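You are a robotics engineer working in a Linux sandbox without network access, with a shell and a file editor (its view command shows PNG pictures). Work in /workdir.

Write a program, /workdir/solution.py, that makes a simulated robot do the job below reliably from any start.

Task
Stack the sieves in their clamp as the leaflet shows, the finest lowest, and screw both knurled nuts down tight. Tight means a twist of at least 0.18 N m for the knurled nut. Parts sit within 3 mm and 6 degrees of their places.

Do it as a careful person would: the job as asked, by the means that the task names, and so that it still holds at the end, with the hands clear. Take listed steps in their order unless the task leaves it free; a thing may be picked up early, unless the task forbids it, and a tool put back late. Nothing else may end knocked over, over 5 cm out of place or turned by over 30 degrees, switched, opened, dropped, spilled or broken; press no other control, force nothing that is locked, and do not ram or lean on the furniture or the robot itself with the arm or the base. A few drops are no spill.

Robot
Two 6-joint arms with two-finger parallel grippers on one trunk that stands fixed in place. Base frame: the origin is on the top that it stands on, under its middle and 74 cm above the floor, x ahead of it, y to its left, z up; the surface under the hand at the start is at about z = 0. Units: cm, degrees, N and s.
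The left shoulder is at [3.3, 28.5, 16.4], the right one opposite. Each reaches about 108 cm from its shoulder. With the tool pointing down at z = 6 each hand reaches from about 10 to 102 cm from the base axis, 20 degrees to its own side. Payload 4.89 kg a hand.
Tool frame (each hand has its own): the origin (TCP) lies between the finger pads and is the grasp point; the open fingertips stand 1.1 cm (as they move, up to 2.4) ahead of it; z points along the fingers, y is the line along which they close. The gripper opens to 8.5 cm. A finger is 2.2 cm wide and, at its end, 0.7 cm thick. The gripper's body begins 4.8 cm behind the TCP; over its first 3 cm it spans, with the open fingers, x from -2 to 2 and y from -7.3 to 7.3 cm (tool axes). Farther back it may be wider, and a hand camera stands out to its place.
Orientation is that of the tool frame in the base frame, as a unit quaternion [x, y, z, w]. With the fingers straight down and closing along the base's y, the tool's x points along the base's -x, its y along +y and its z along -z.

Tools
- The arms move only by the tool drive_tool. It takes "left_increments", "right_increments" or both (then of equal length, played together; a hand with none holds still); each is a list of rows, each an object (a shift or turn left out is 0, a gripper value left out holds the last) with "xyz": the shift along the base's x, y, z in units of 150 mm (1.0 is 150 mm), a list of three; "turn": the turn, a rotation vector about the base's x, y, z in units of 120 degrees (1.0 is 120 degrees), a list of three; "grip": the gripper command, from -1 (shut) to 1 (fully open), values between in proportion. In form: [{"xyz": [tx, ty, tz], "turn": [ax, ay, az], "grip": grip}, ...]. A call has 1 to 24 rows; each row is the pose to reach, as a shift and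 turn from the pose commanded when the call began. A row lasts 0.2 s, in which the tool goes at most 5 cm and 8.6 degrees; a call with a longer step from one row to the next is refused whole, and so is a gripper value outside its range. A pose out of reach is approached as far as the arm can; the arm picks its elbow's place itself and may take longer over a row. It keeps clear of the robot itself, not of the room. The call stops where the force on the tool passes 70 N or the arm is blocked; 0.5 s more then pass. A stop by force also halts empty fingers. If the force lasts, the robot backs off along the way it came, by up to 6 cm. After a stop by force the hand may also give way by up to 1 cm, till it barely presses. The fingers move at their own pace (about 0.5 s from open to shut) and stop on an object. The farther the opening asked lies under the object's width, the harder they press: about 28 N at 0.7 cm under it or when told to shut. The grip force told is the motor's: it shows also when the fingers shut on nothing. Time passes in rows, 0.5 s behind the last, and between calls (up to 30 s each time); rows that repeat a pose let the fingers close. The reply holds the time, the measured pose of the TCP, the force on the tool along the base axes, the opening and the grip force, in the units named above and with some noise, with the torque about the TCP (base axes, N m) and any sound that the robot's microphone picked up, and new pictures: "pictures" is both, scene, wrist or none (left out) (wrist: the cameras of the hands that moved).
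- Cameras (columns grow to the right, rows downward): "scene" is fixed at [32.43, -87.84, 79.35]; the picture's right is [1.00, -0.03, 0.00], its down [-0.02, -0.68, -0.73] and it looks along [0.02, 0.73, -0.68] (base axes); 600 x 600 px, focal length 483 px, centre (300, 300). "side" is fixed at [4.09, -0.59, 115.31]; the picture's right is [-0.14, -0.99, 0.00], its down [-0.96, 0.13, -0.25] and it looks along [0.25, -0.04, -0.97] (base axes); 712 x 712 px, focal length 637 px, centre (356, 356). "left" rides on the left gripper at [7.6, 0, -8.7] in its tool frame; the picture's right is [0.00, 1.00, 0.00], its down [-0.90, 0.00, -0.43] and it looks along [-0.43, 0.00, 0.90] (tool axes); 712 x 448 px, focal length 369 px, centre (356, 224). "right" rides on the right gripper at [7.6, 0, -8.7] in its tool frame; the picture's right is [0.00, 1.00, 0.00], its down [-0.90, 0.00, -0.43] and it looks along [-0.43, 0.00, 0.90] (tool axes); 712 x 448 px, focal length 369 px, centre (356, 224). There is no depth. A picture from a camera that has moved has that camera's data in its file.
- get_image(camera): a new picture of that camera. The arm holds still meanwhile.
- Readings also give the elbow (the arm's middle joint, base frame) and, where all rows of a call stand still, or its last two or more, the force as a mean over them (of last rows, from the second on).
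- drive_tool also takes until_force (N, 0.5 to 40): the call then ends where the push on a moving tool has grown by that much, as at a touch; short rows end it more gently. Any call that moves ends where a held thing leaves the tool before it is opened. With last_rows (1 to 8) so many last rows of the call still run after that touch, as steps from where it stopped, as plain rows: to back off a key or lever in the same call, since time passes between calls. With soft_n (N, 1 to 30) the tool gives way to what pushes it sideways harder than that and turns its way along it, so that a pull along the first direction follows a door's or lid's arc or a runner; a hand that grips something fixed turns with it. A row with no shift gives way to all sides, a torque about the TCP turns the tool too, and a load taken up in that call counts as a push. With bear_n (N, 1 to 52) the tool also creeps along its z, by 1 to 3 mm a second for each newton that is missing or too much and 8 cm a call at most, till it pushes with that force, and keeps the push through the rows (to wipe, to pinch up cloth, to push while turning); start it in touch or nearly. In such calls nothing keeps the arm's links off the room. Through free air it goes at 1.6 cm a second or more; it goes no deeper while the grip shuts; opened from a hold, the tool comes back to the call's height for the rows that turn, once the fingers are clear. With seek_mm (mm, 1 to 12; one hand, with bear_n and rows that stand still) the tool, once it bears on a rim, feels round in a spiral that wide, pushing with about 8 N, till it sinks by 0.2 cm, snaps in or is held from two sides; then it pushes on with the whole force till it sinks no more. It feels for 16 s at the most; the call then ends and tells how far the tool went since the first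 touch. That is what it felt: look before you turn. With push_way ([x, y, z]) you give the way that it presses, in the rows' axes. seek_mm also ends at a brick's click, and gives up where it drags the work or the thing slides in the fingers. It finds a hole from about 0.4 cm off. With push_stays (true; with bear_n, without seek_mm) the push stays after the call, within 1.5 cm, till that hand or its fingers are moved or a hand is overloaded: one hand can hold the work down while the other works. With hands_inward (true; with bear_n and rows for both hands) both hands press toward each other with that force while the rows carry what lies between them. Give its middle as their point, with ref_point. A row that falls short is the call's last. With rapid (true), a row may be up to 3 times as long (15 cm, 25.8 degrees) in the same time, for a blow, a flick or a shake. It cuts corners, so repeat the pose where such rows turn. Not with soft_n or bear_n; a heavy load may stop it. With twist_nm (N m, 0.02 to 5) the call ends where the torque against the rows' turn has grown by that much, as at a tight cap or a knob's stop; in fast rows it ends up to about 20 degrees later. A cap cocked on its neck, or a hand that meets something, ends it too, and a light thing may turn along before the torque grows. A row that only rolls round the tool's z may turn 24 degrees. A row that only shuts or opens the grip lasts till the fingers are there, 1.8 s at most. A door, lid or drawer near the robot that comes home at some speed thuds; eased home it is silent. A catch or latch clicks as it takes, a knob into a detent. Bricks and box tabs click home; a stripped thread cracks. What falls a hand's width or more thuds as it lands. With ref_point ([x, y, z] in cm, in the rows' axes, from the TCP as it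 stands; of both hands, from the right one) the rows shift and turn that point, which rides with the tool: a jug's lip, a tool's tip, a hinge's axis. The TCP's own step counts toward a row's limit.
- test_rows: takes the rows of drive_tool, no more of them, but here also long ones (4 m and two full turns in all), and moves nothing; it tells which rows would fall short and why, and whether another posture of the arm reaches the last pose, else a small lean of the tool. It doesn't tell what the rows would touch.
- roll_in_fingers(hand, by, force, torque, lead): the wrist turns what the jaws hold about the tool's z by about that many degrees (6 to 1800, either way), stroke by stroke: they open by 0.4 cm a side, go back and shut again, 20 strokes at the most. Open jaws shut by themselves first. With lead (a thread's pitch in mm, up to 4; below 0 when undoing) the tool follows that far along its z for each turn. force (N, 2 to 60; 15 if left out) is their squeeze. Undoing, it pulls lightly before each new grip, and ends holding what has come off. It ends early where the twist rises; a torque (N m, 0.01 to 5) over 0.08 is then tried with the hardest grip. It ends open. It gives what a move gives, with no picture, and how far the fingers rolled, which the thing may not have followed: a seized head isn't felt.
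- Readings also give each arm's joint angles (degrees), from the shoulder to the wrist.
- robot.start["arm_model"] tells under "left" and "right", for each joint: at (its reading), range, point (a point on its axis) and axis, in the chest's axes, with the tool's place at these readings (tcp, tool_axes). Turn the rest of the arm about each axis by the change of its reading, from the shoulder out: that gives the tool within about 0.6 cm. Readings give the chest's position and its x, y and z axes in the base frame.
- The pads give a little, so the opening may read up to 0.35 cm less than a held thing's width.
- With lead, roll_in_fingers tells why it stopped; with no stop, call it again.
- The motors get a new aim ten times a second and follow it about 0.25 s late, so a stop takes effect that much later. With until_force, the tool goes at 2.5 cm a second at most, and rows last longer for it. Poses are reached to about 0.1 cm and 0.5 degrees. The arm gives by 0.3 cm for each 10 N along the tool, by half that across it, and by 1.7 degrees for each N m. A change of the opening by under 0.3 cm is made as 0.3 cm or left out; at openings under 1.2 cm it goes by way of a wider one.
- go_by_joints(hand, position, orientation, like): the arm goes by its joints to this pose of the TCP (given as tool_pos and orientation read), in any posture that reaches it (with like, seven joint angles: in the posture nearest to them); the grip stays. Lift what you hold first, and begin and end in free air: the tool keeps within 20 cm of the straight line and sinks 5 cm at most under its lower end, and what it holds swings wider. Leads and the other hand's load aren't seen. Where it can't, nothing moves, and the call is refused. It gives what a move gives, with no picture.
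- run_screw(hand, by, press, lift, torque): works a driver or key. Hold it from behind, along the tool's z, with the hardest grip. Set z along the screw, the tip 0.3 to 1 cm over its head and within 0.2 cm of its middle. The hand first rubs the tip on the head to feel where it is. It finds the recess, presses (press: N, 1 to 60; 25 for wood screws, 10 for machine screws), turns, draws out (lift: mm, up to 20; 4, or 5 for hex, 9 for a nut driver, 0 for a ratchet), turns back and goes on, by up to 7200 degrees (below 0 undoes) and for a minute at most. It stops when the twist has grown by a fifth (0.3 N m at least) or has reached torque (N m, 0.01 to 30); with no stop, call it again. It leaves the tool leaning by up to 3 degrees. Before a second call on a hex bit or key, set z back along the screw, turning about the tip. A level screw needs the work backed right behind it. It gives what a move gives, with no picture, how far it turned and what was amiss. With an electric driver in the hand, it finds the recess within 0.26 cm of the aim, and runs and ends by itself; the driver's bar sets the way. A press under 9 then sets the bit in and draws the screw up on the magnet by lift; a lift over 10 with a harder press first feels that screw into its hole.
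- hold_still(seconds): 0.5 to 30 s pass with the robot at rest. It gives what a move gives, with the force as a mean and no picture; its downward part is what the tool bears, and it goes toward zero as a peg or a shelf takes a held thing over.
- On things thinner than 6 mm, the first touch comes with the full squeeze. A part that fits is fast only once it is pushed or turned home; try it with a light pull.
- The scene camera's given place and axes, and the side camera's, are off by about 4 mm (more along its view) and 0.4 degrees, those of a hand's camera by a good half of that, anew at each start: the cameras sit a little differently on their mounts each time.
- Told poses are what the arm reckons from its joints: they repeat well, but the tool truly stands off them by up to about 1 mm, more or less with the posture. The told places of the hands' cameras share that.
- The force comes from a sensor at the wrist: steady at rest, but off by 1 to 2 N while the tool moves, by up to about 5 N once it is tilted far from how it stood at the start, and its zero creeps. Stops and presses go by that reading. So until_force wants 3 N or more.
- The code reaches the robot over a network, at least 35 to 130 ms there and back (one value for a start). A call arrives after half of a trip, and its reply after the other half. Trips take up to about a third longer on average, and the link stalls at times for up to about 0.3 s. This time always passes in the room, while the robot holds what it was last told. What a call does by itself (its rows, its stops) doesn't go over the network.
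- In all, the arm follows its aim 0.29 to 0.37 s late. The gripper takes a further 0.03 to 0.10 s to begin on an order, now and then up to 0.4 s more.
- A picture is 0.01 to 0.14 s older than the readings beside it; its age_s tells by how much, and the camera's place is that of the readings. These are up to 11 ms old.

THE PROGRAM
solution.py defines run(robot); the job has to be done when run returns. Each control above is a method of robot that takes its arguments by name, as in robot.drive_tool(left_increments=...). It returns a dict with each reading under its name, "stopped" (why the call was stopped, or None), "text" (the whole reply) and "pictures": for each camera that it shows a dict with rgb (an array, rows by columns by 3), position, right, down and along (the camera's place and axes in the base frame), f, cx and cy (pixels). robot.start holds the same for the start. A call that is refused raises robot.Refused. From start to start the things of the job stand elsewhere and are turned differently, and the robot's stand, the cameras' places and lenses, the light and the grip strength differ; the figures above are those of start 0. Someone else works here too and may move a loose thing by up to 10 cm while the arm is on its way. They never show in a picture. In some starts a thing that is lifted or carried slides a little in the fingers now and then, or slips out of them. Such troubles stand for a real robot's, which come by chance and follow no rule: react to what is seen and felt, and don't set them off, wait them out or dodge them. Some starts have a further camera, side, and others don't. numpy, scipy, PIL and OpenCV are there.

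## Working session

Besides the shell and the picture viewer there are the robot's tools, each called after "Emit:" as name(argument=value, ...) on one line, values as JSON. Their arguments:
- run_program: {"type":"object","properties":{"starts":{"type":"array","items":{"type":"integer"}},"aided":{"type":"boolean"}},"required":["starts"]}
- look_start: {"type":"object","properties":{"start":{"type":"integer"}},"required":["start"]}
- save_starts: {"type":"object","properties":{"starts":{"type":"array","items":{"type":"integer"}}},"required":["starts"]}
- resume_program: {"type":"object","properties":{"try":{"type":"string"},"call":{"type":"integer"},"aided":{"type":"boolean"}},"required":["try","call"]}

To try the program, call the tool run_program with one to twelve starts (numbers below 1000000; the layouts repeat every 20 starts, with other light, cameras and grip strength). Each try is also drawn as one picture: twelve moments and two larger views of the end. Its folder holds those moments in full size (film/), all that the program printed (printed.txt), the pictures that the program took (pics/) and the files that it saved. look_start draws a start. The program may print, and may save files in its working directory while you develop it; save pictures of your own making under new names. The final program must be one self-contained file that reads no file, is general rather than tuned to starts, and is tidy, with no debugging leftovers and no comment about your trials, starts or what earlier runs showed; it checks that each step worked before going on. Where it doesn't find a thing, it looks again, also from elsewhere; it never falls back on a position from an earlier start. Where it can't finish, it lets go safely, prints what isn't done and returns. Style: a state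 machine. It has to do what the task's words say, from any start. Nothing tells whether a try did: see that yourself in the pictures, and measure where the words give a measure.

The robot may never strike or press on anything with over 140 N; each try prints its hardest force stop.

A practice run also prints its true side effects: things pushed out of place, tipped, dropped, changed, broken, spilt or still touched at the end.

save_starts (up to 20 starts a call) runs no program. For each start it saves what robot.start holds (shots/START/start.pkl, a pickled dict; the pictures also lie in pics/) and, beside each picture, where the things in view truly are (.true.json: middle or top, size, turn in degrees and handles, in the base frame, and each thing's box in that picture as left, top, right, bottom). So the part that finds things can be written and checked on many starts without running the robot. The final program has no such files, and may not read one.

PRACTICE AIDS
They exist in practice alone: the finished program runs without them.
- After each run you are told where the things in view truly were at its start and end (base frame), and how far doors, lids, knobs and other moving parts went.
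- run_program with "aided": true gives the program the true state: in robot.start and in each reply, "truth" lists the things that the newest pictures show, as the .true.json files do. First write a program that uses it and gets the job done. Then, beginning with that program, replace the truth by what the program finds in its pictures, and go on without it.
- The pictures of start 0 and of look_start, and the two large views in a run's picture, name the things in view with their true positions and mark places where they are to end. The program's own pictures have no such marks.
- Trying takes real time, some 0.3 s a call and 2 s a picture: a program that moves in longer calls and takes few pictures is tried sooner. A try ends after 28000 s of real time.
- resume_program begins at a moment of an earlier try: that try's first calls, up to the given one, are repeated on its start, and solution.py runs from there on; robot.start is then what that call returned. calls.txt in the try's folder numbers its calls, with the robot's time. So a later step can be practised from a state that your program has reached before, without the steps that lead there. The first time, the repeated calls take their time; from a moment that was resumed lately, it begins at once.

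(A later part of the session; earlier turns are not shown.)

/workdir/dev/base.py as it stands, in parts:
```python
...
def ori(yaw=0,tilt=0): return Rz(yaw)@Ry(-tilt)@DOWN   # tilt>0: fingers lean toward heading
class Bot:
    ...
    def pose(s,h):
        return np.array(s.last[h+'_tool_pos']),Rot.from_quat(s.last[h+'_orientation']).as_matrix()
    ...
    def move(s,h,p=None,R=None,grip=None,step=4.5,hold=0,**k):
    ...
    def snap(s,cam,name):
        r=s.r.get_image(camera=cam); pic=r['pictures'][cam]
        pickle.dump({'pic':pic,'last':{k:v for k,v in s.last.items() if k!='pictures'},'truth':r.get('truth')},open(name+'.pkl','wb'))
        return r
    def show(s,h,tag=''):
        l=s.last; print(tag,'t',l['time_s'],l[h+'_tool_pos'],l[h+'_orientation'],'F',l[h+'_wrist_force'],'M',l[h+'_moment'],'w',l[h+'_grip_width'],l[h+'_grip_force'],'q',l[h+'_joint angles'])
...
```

```bash
cd /workdir; ls runs/004_start0 runs/004_start0/*/ | head -80; head -c 2500 runs/004_start0/printed.txt; cat > dev/mont.py <<'E'
import sys,pickle,numpy as np,cv2
from PIL import Image
def load(f):
    if f.endswith('.pkl'):
        d=pickle.load(open(f,'rb')); return (d['pic'] if 'pic' in d else d)['rgb']
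    return np.array(Image.open(f).convert('RGB'))
def mont(ims,cols,out,labels=None,scale=1):
    H=max(i.shape[0] for i in ims);W=max(i.shape[1] for i in ims)
    rows=-(-len(ims)//cols); M=np.zeros((rows*H,cols*W,3),np.uint8)
    for k,i in enumerate(ims):
        i=np.ascontiguousarray(i)
        if labels: cv2.putText(i,labels[k],(4,16),0,0.55,(255,0,0),2)
        M[k//cols*H:k//cols*H+i.shape[0],k%cols*W:k%cols*W+i.shape[1]]=i
    if scale!=1: M=cv2.resize(M,None,fx=scale,fy=scale,interpolation=cv2.INTER_AREA if scale<1 else cv2.INTER_CUBIC)
    Image.fromarray(M).save(out)
if __name__=='__main__':
    cols=int(sys.argv[1]); sc=float(sys.argv[2]); fs=sys.argv[3:]
    mont([load(f).copy() for f in fs],cols,'/workdir/pics/m.png',[f.split('/')[-1][:-4] for f in fs],sc)
E
```

```text
runs/004_start0:
a0.pkl
b0.pkl
b1.pkl
b10.pkl
b2.pkl
b3.pkl
b4.pkl
b5.pkl
b6.pkl
b7.pkl
b8.pkl
b9.pkl
c0.pkl
c1.pkl
c2.pkl
calls.txt
film
film.png
pics
printed.txt
s0.pkl
s1.pkl
solution.py

runs/004_start0/film/:
00_0s.png
01_7s.png
02_7s.png
03_12s.png
04_12s.png
05_17s.png
06_17s.png
07_24s.png
08_24s.png
09_28s.png
10_28s.png
11_28s.png

runs/004_start0/pics/:
000_left.json
000_left.png
000_right.json
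000_right.png
000_scene.json
000_scene.png
000_side.json
000_side.png
002_left.json
002_left.png
004_left.json
004_left.png
006_left.json
006_left.png
009_left.json
009_left.png
011_left.json
011_left.png
013_left.json
013_left.png
016_left.json
016_left.png
018_left.json
018_left.png
020_left.json
020_left.png
022_left.json
022_left.png
025_left.json
025_left.png
027_left.json
027_left.png
031_left.json
031_left.png
033_left.json
033_left.png
035_left.json
035_left.png
036_scene.json
036_scene.png
dict_keys(['stopped', 'text', 'time_s', 'left_tool_pos', 'left_orientation', 'left_wrist_force', 'left_moment', 'left_grip_width', 'left_grip_force', 'left_joint angles', 'left_elbow', 'right_tool_pos', 'right_orientation', 'right_wrist_force', 'right_moment', 'right_grip_width', 'right_grip_force', 'right_joint angles', 'right_elbow', 'chest position', 'chest axes', 'truth', 'pictures', 'arm_model'])
[{'name': 'sieve clamp', 'centre': [27.6, -8.9, 11.9], 'size': [19.0, 10.0, 23.8], 'yaw': -93.0, 'tilt': 0, 'foot_top_z': [0.0, 23.8]}, {'name': 'collecting pan', 'centre': [17.1, 2.0, 1.3], 'size': [5.6, 5.6, 2.6], 'yaw': -95.0, 'tilt': 0, 'foot_top_z': [0.0, 2.6]}, {'name': 'purple sieve', 'centre': [33.7, -36.5, 1.3], 'size': [5.6, 5.6, 2.6], 'yaw': -120.0, 'tilt': 0, 'foot_top_z': [0.0, 2.6]}, {'name': 'blue sieve', 'centre': [24.0, 28.6, 1.3], 'size': [5.6, 5.6, 2.6], 'yaw': -85.0, 'tilt': 
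dict_keys(['stopped', 'text', 'time_s', 'left_tool_pos', 'left_orientation', 'left_wrist_force', 'left_moment', 'left_grip_width', 'left_grip_force', 'left_joint angles', 'left_elbow', 'right_tool_pos', 'right_orientation', 'right_wrist_force', 'right_moment', 'right_grip_width', 'right_grip_force', 'right_joint angles', 'right_elbow', "left joints allow a turn about the tool's z of", 'chest position', 'chest axes', 'truth', 'pictures'])
time_s: 1.3
left_tool_pos: [39.99, 18.99, 36.0]
left_orientation: [0.0, 1.0, 0.0, 0.002]
left_wrist_force: [0.2, -0.2, -0.1]
left_moment: [0.04, 0.02, 0.02]
left_grip_width: 8.52
left_grip_force: 0.1
left_joint angles: [15.1, -14.1, 0.0, 100.4, 86.4, 90.0, 15.1]
left_elbow: [-4.2, 44.0, 57.59]
right_tool_pos: [65.06, -47.0, 31.15]
right_orientation: [0.001, 1.0, 0.001, 0.0]
right_wrist_force: [-0.1, 0.0, 0.1]
right_moment: [-0.01, -0.03, 0.0]
right_grip_width: 8.52
right_grip_force: 0.1
right_joint angles: [-18.0, 11.7, 0.0, 82.2, 93.9, 89.9, -17.8]
right_elbow: [14.41, -44.0, 57.99]
left joints allow a turn about the tool's z of: [190.0, -160.0]
chest position: [0.01, -0.02, 16.39]
chest axes: [[1.0, 0.0001, 0.0], [-0.0001, 1.0, 0.0], [0.0, 0.0, 1.0]]
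dict_keys(['stopped', 'text', 'taken', 'truth', 'pictures']) taken
0 t 3.5 [37.81, 15.53, 6.05] [0.0, 1.0, 0.001, -0.001] F [0.0, -0.1, 0.0] M [0.03, -0.02, 0.01] w 8.52 0.0 q [20.9, 3.1, 0.0, 133.6, 136.6, 90.0, 20.9]
1 t 4.8 [37.75, 15.53, 11.96] [0.0, 1.0, -0.001, 0.001] F [0.0, 0.0, -0.2] M [0.01, 0.0, 0.01] w 8.52 0.0 q [20.9, -3.9, 0.0, 129.2, 125.4, 90.0, 20.9]
2 t 6.9 [33.07, 15
```

```bash
cd /workdir/runs/004_start0; python3 ../../dev/mont.py 3 1 b0.pkl b1.pkl b2.pkl b3.pkl b5.pkl b6.pkl b8.pkl b10.pkl a0.pkl c0.pkl c1.pkl c2.pkl
```

```text
(no output)
```

View /workdir/pics/m.png

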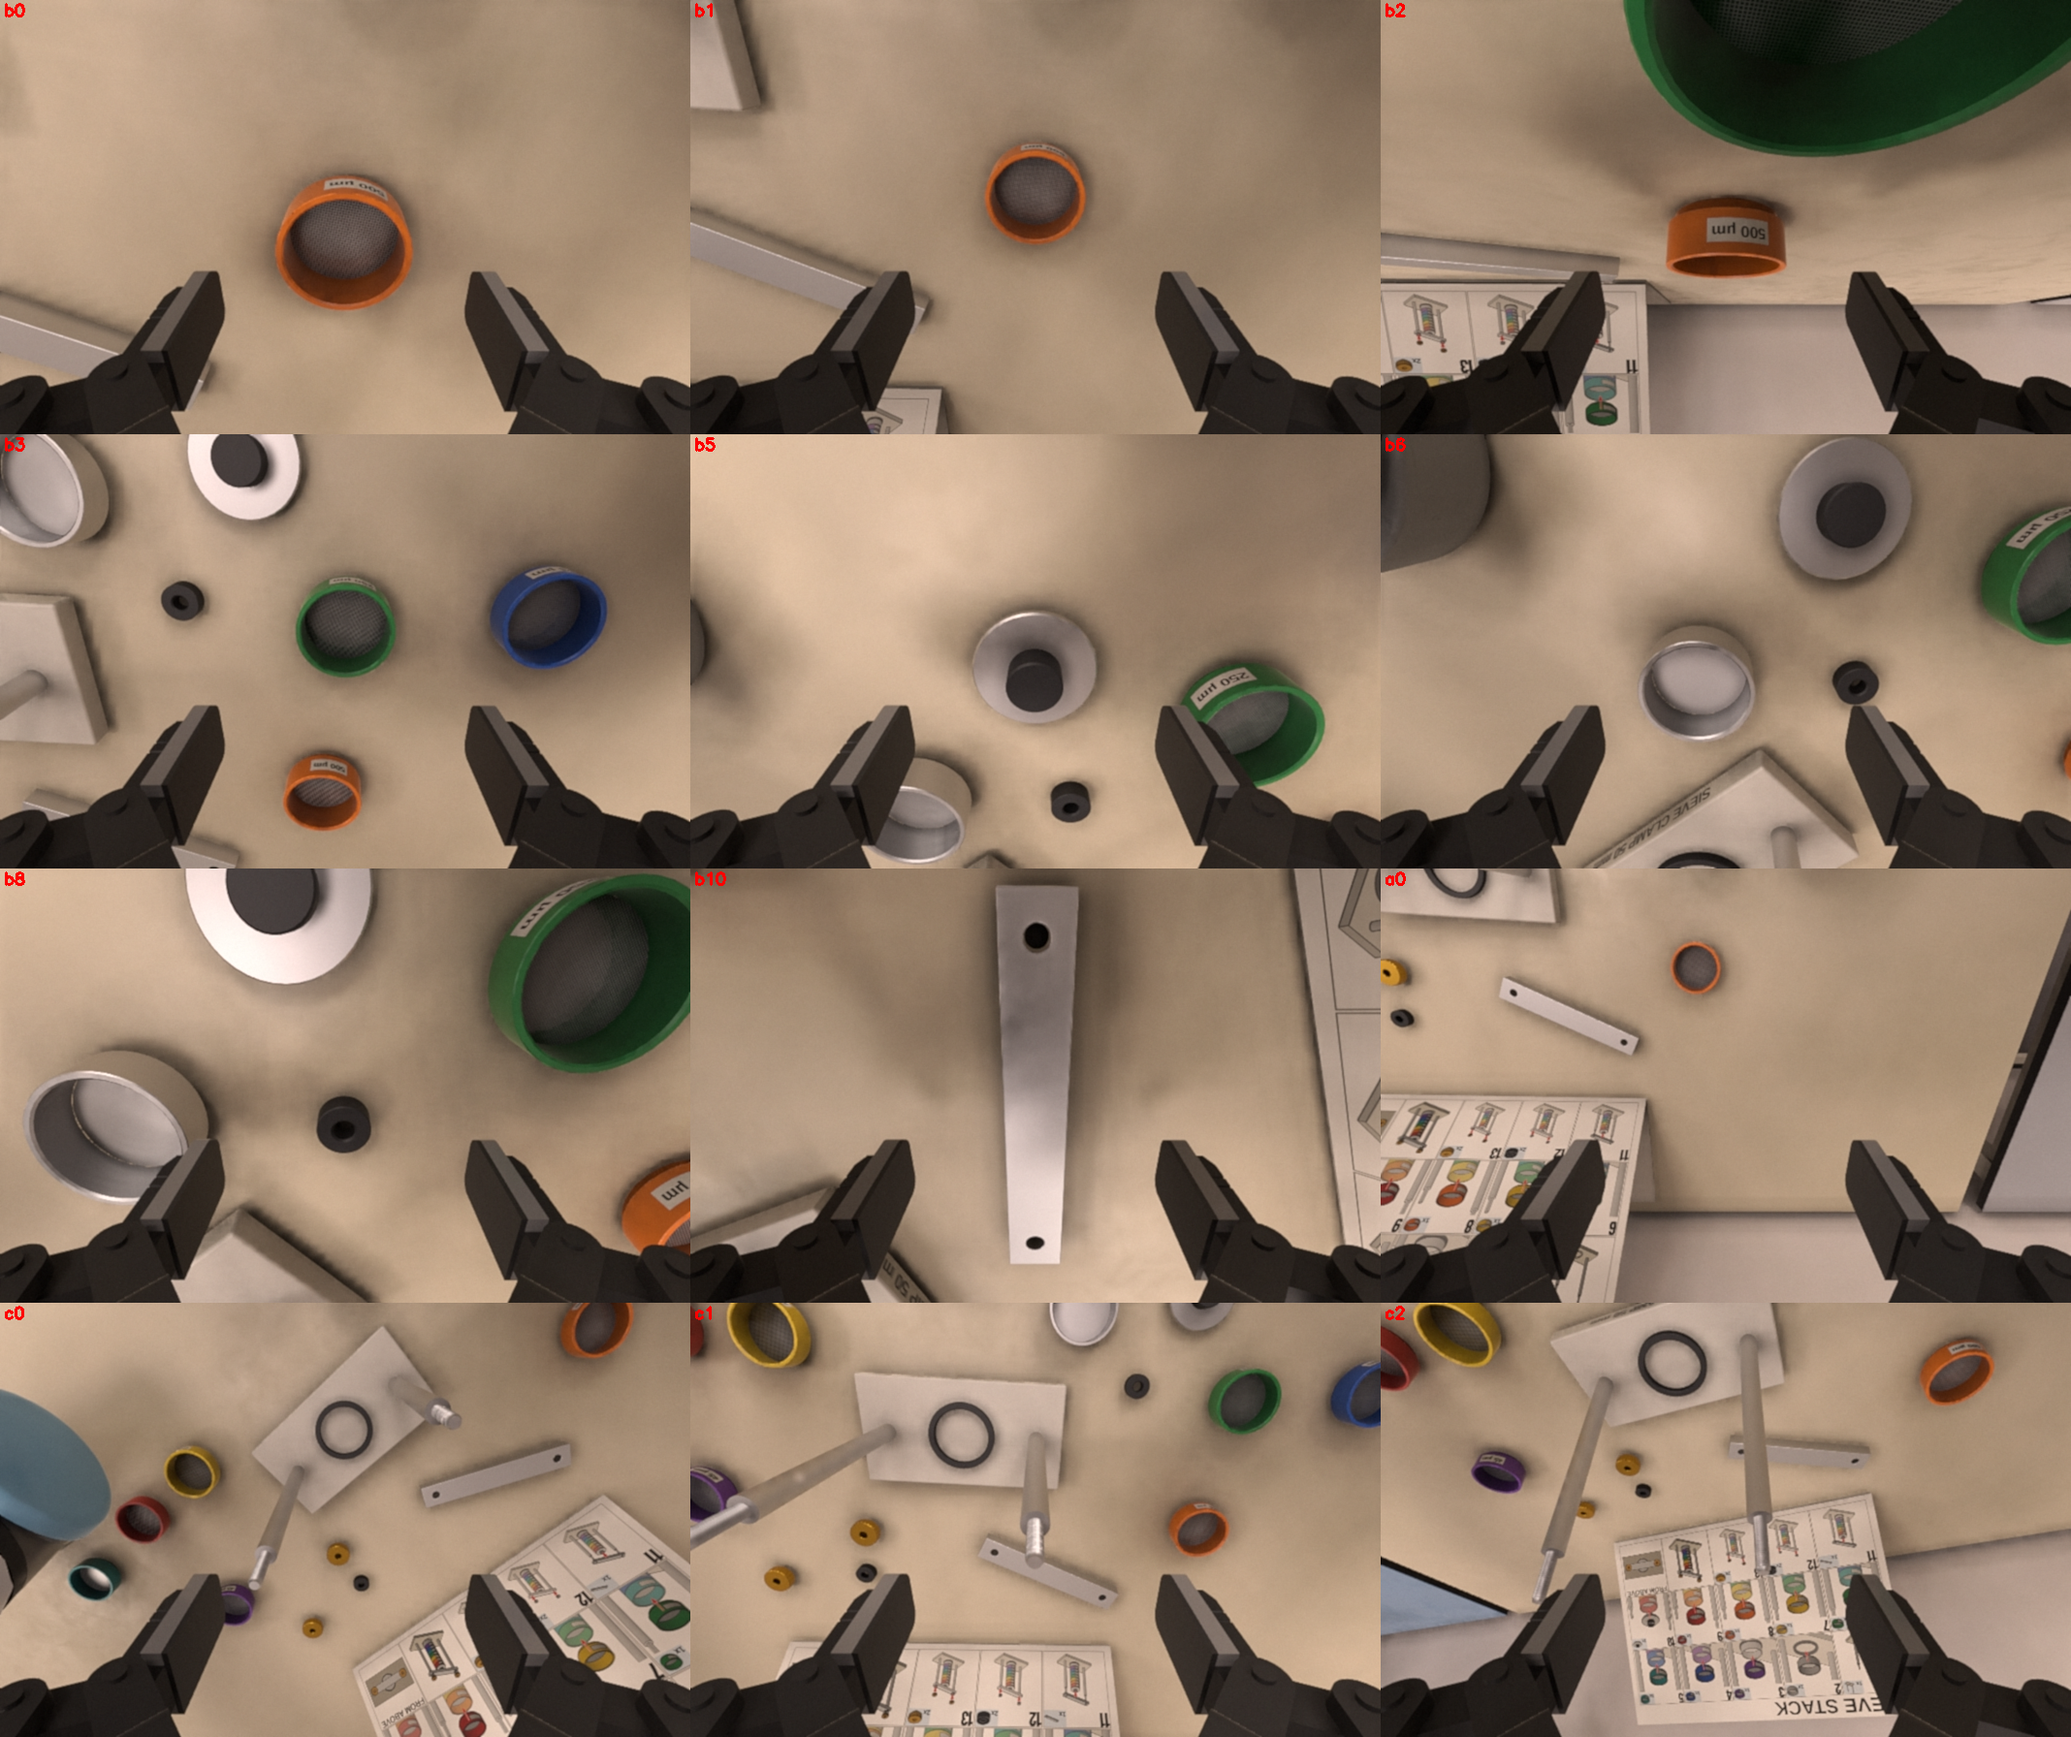

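```bash
cd /workdir; cat > dev/geo.py <<'E'
import numpy as np, cv2, pickle
from PIL import Image
def L(f):
    d=pickle.load(open(f,'rb')); return d['pic'] if 'pic' in d else d
def proj(p,P):
    d=np.asarray(P,float)-p['position']; z=d@p['along']
    return np.stack([p['cx']+p['f']*(d@p['right'])/z, p['cy']+p['f']*(d@p['down'])/z],-1)
def plane(p,o,ex,ey,w,h,res):
    xs=np.arange(-w/2,w/2,res); ys=np.arange(-h/2,h/2,res)
    X,Y=np.meshgrid(xs,ys); P=np.array(o)+X[...,None]*np.array(ex)+Y[...,None]*np.array(ey)
    uv=proj(p,P).astype(np.float32)-0.5
    return cv2.remap(p['rgb'],uv[...,0],uv[...,1],cv2.INTER_CUBIC)
def grid(im,w,h,res,step=1):
    im=im.copy()
    for x in np.arange(-int(w/2),w/2,step):
        c=int(round((x+w/2)/res)); im[::4,c:c+1]=(0,255,255) if abs(x)>1e-6 else (255,0,0)
    for y in np.arange(-int(h/2),h/2,step):
        c=int(round((y+h/2)/res)); im[c:c+1,::4]=(0,255,255) if abs(y)>1e-6 else (255,0,0)
    return im
E
cd dev; python3 -c "
from geo import *; from mont import mont
R='../runs/004_start0/'
ims=[]
p=L(R+'b2.pkl'); ims.append(grid(plane(p,[37.8,15.5,2],[0,-1,0],[0,0,-1],8,8,0.016),8,8,0.016))
p=L(R+'b0.pkl'); ims.append(grid(plane(p,[37.8,15.5,2.6],[0,-1,0],[-1,0,0],8,8,0.016),8,8,0.016))
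p=L(R+'c2.pkl'); ims.append(grid(plane(p,[27.97,-1.9,21],[0,-1,0],[0,0,-1],8,8,0.016),8,8,0.016))
p=L(R+'c1.pkl'); ims.append(grid(plane(p,[27.97,-1.9,21],[0,-1,0],[0,0,-1],8,8,0.016),8,8,0.016))
p=L(R+'c1.pkl'); ims.append(grid(plane(p,[27.6,-8.9,2],[0,-1,0],[-1,0,0],20,20,0.04),20,20,0.04))
p=L(R+'b8.pkl'); ims.append(grid(plane(p,[23.3,7.5,1],[0,-1,0],[-1,0,0],4,4,0.008),4,4,0.008))
mont(ims,3,'../pics/m.png')
"
```

```text
(no output)
```

View /workdir/pics/m.png

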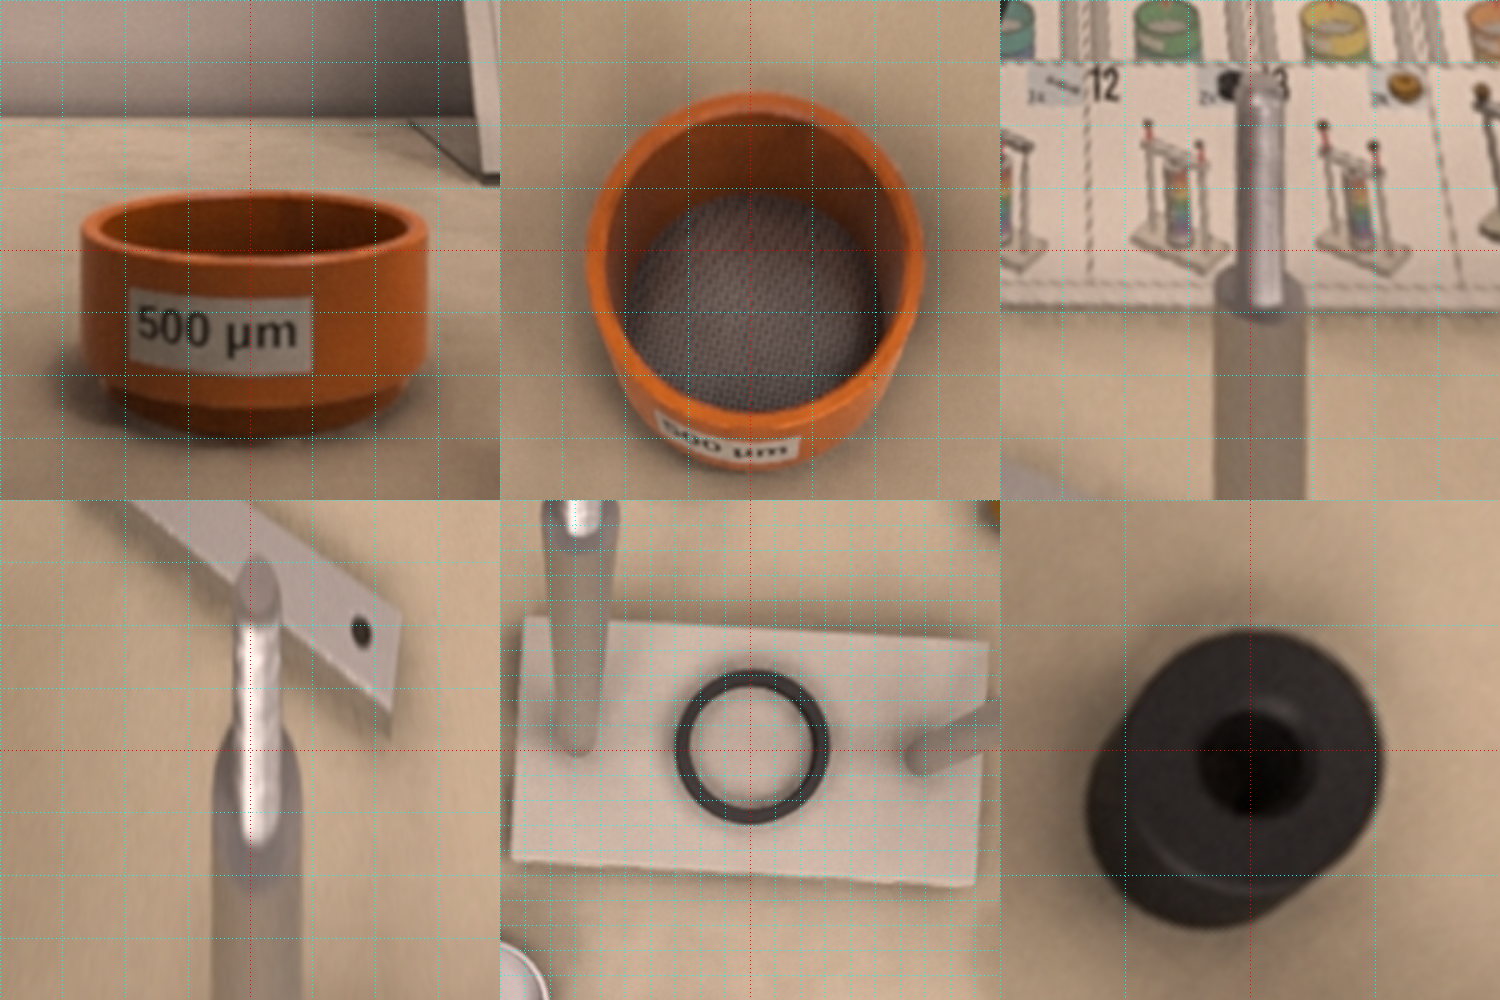

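```bash
cd /workdir; cat > dev/e2.py <<'E'
def run(robot):
    b=Bot(robot); h='left'
    C=np.array([27.6,-8.9]); 
    parts=[('pan',[17.1,2.0],-45,3.0,5.6,7.5,(0,0)),('green',[24.6,17.1],0,3.0,5.6,7.5,(0.1,0)),('orange',[37.8,15.5],0,3.0,5.6,7.5,(0.2,0)),('blue',[24.0,28.6],-45,3.0,5.6,7.5,(0.0,0.3)),('lid',[16,12.1],-45,3.7,2.6,5,(0,0))]
    top=2.5
    for name,xy,yaw,zg,w,wo,off in parts:
        p,_=b.pose(h)
        b.move(h,[*xy,p[2]],ori(yaw),grip=wo)
        b.move(h,[*xy,8],ori(yaw)); b.snap(h,name+'_0')
        b.move(h,[*xy,zg]); b.move(h,[*xy,zg]); b.show(h,name+' at')
        b.move(h,grip=w-1.0,hold=2); b.show(h,name+' grip')
        b.move(h,[*xy,29]); b.show(h,name+' up');  b.snap(h,name+'_1')
        T=C+off
        b.move(h,[*T,29],ori(-48))
        b.move(h,[*T,top+zg+1.5]); b.move(h,[*T,top+zg+0.8]); b.show(h,name+' over'); b.snap(h,name+'_2')
        r=b.move(h,[*T,top+zg-2.0],step=0.15,until_force=4); b.show(h,name+' touch')
        print([l for l in r['text'].split('\n') if not l.startswith(('right_','chest','left_'))])
        r=b.move(h,hold=3,bear_n=10,seek_mm=5); b.show(h,name+' seek')
        print([l for l in r['text'].split('\n') if not l.startswith(('right_','chest','left_'))])
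        z=b.pose(h)[0][2]
        b.move(h,grip=wo,hold=2); b.show(h,name+' open')
        p,_=b.pose(h)
        b.move(h,p+[0,0,5]); r=b.snap(h,name+'_3')
        print([ (t['name'],t['centre'],t['tilt'],t['foot_top_z']) for t in r['truth'] if name in t['name'] or 'clamp' in t['name']])
        top=[t['foot_top_z'][1] for t in r['truth'] if name in t['name']][0]
        b.move(h,[*T,29])
E
cat dev/base.py dev/e2.py > solution.py
```

```text
(no output)
```

Emit:
run_program(starts=[0], aided=true)

```text
start 0: the program crashed; ended at 4829 s after 1069 calls; force stops 987, the hardest at 117 N; side effects: sieve lid is still touched; picture: runs/005_start0/film.png
truly, at the start (base frame, cm): sieve clamp middle [27.6, -8.9, 11.9], turned -93.0 degrees; collecting pan middle [17.1, 2.0, 1.3], turned -95.0 degrees; purple sieve middle [33.7, -36.5, 1.3], turned -120.0 degrees; blue sieve middle [24.0, 28.6, 1.3], turned -85.0 degrees; teal sieve middle [18.3, -46.0, 1.3], turned -78.0 degrees; green sieve middle [24.6, 17.1, 1.3], turned -99.0 degrees; yellow sieve middle [18.8, -24.6, 1.3], turned -112.0 degrees; orange sieve middle [37.8, 15.5, 1.3], turned -101.0 degrees; red sieve middle [18.0, -33.9, 1.3], turned -55.0 degrees; sieve lid middle [16.0, 12.1, 1.2], turned -116.0 degrees; clamp bar middle [43.8, -0.3, 0.7], turned -116.0 degrees; thick washer middle [23.3, 7.5, 0.5], turned -118.0 degrees; thick washer middle [44.1, -22.0, 0.5], turned -81.0 degrees; knurled nut middle [38.4, -20.8, 0.8], turned 178.0 degrees; knurled nut middle [44.5, -32.1, 0.8], turned 159.0 degrees; leaflet middle [64.8, -13.4, 13.3], turned -91.0 degrees
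truly, at the end (base frame, cm): sieve clamp middle [28.0, -9.3, 11.9], turned -93.0 degrees; collecting pan middle [27.9, -9.3, 3.2], turned -96.0 degrees; purple sieve middle [33.7, -36.5, 1.3], turned -120.0 degrees; blue sieve middle [28.9, 22.9, 1.3], turned -83.0 degrees; teal sieve middle [18.3, -46.0, 1.3], turned -78.0 degrees; green sieve middle [27.9, -9.3, 5.2], turned -141.0 degrees; yellow sieve middle [18.8, -24.6, 1.3], turned -112.0 degrees; orange sieve middle [27.9, -9.3, 7.2], turned -146.0 degrees; red sieve middle [18.0, -33.9, 1.3], turned -55.0 degrees; sieve lid middle [27.8, -9.3, 9.1], turned -127.0 degrees; clamp bar middle [43.8, -0.3, 0.7], turned -116.0 degrees; thick washer middle [23.3, 7.5, 0.5], turned -118.0 degrees; thick washer middle [44.1, -22.0, 0.5], turned -81.0 degrees; knurled nut middle [38.4, -20.8, 0.8], turned 178.0 degrees; knurled nut middle [44.5, -32.1, 0.8], turned 159.0 degrees; leaflet middle [64.8, -13.4, 13.3], turned -91.0 degrees
ot())
  File "solution.py", line 55, in run
    r=b.move(h,[*T,top+zg-2.0],step=0.15,until_force=4); b.show(h,name+' touch')
  File "solution.py", line 24, in move
    return s.move(h,p,R,grip,step,hold,**k)
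           ~~~~~~^^^^^^^^^^^^^^^^^^^^^^^^^^
  File "solution.py", line 24, in move
    return s.move(h,p,R,grip,step,hold,**k)
           ~~~~~~^^^^^^^^^^^^^^^^^^^^^^^^^^
  File "solution.py", line 24, in move
    return s.move(h,p,R,grip,step,hold,**k)
           ~~~~~~^^^^^^^^^^^^^^^^^^^^^^^^^^
  [Previous line repeated 982 more times]
  File "solution.py", line 23, in move
    s.move(h,p0+d/2,Rot.from_rotvec(rv/2,degrees=True).as_matrix()@R0,grip,step)
    ~~~~~~^^^^^^^^^^^^^^^^^^^^^^^^^^^^^^^^^^^^^^^^^^^^^^^^^^^^^^^^^^^^^^^^^^^^^^
  File "solution.py", line 30, in move
    return s.call('drive_tool',**{h+'_increments':rows},**k)
           ~~~~~~^^^^^^^^^^^^^^^^^^^^^^^^^^^^^^^^^^^^^^^^^^^
  File "solution.py", line 14, in call
    t=time.time(); r=getattr(s.r,name)(**k)
                     ~~~~~~~~~~~~~~~~~^^^^^
    ~~~~~~~~~^^^^^^^^^^^^^^^^^^^^^^^^^^^^^^^^^^^^^^^^^^^^^^^^^^^^^^^^^^^^^^^^^^^^^^^^^^^^^^^^^^^^
    for chunk in iterable:
                 ^^^^^^^^
    yield from _iterencode_dict(o, _current_indent_level)
    yield from chunks
    yield from chunks
    yield from chunks
    yield from chunks
    yield buf + _floatstr(value)
                ~~~~~~~~~^^^^^^^
RecursionError: maximum recursion depth exceeded
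```

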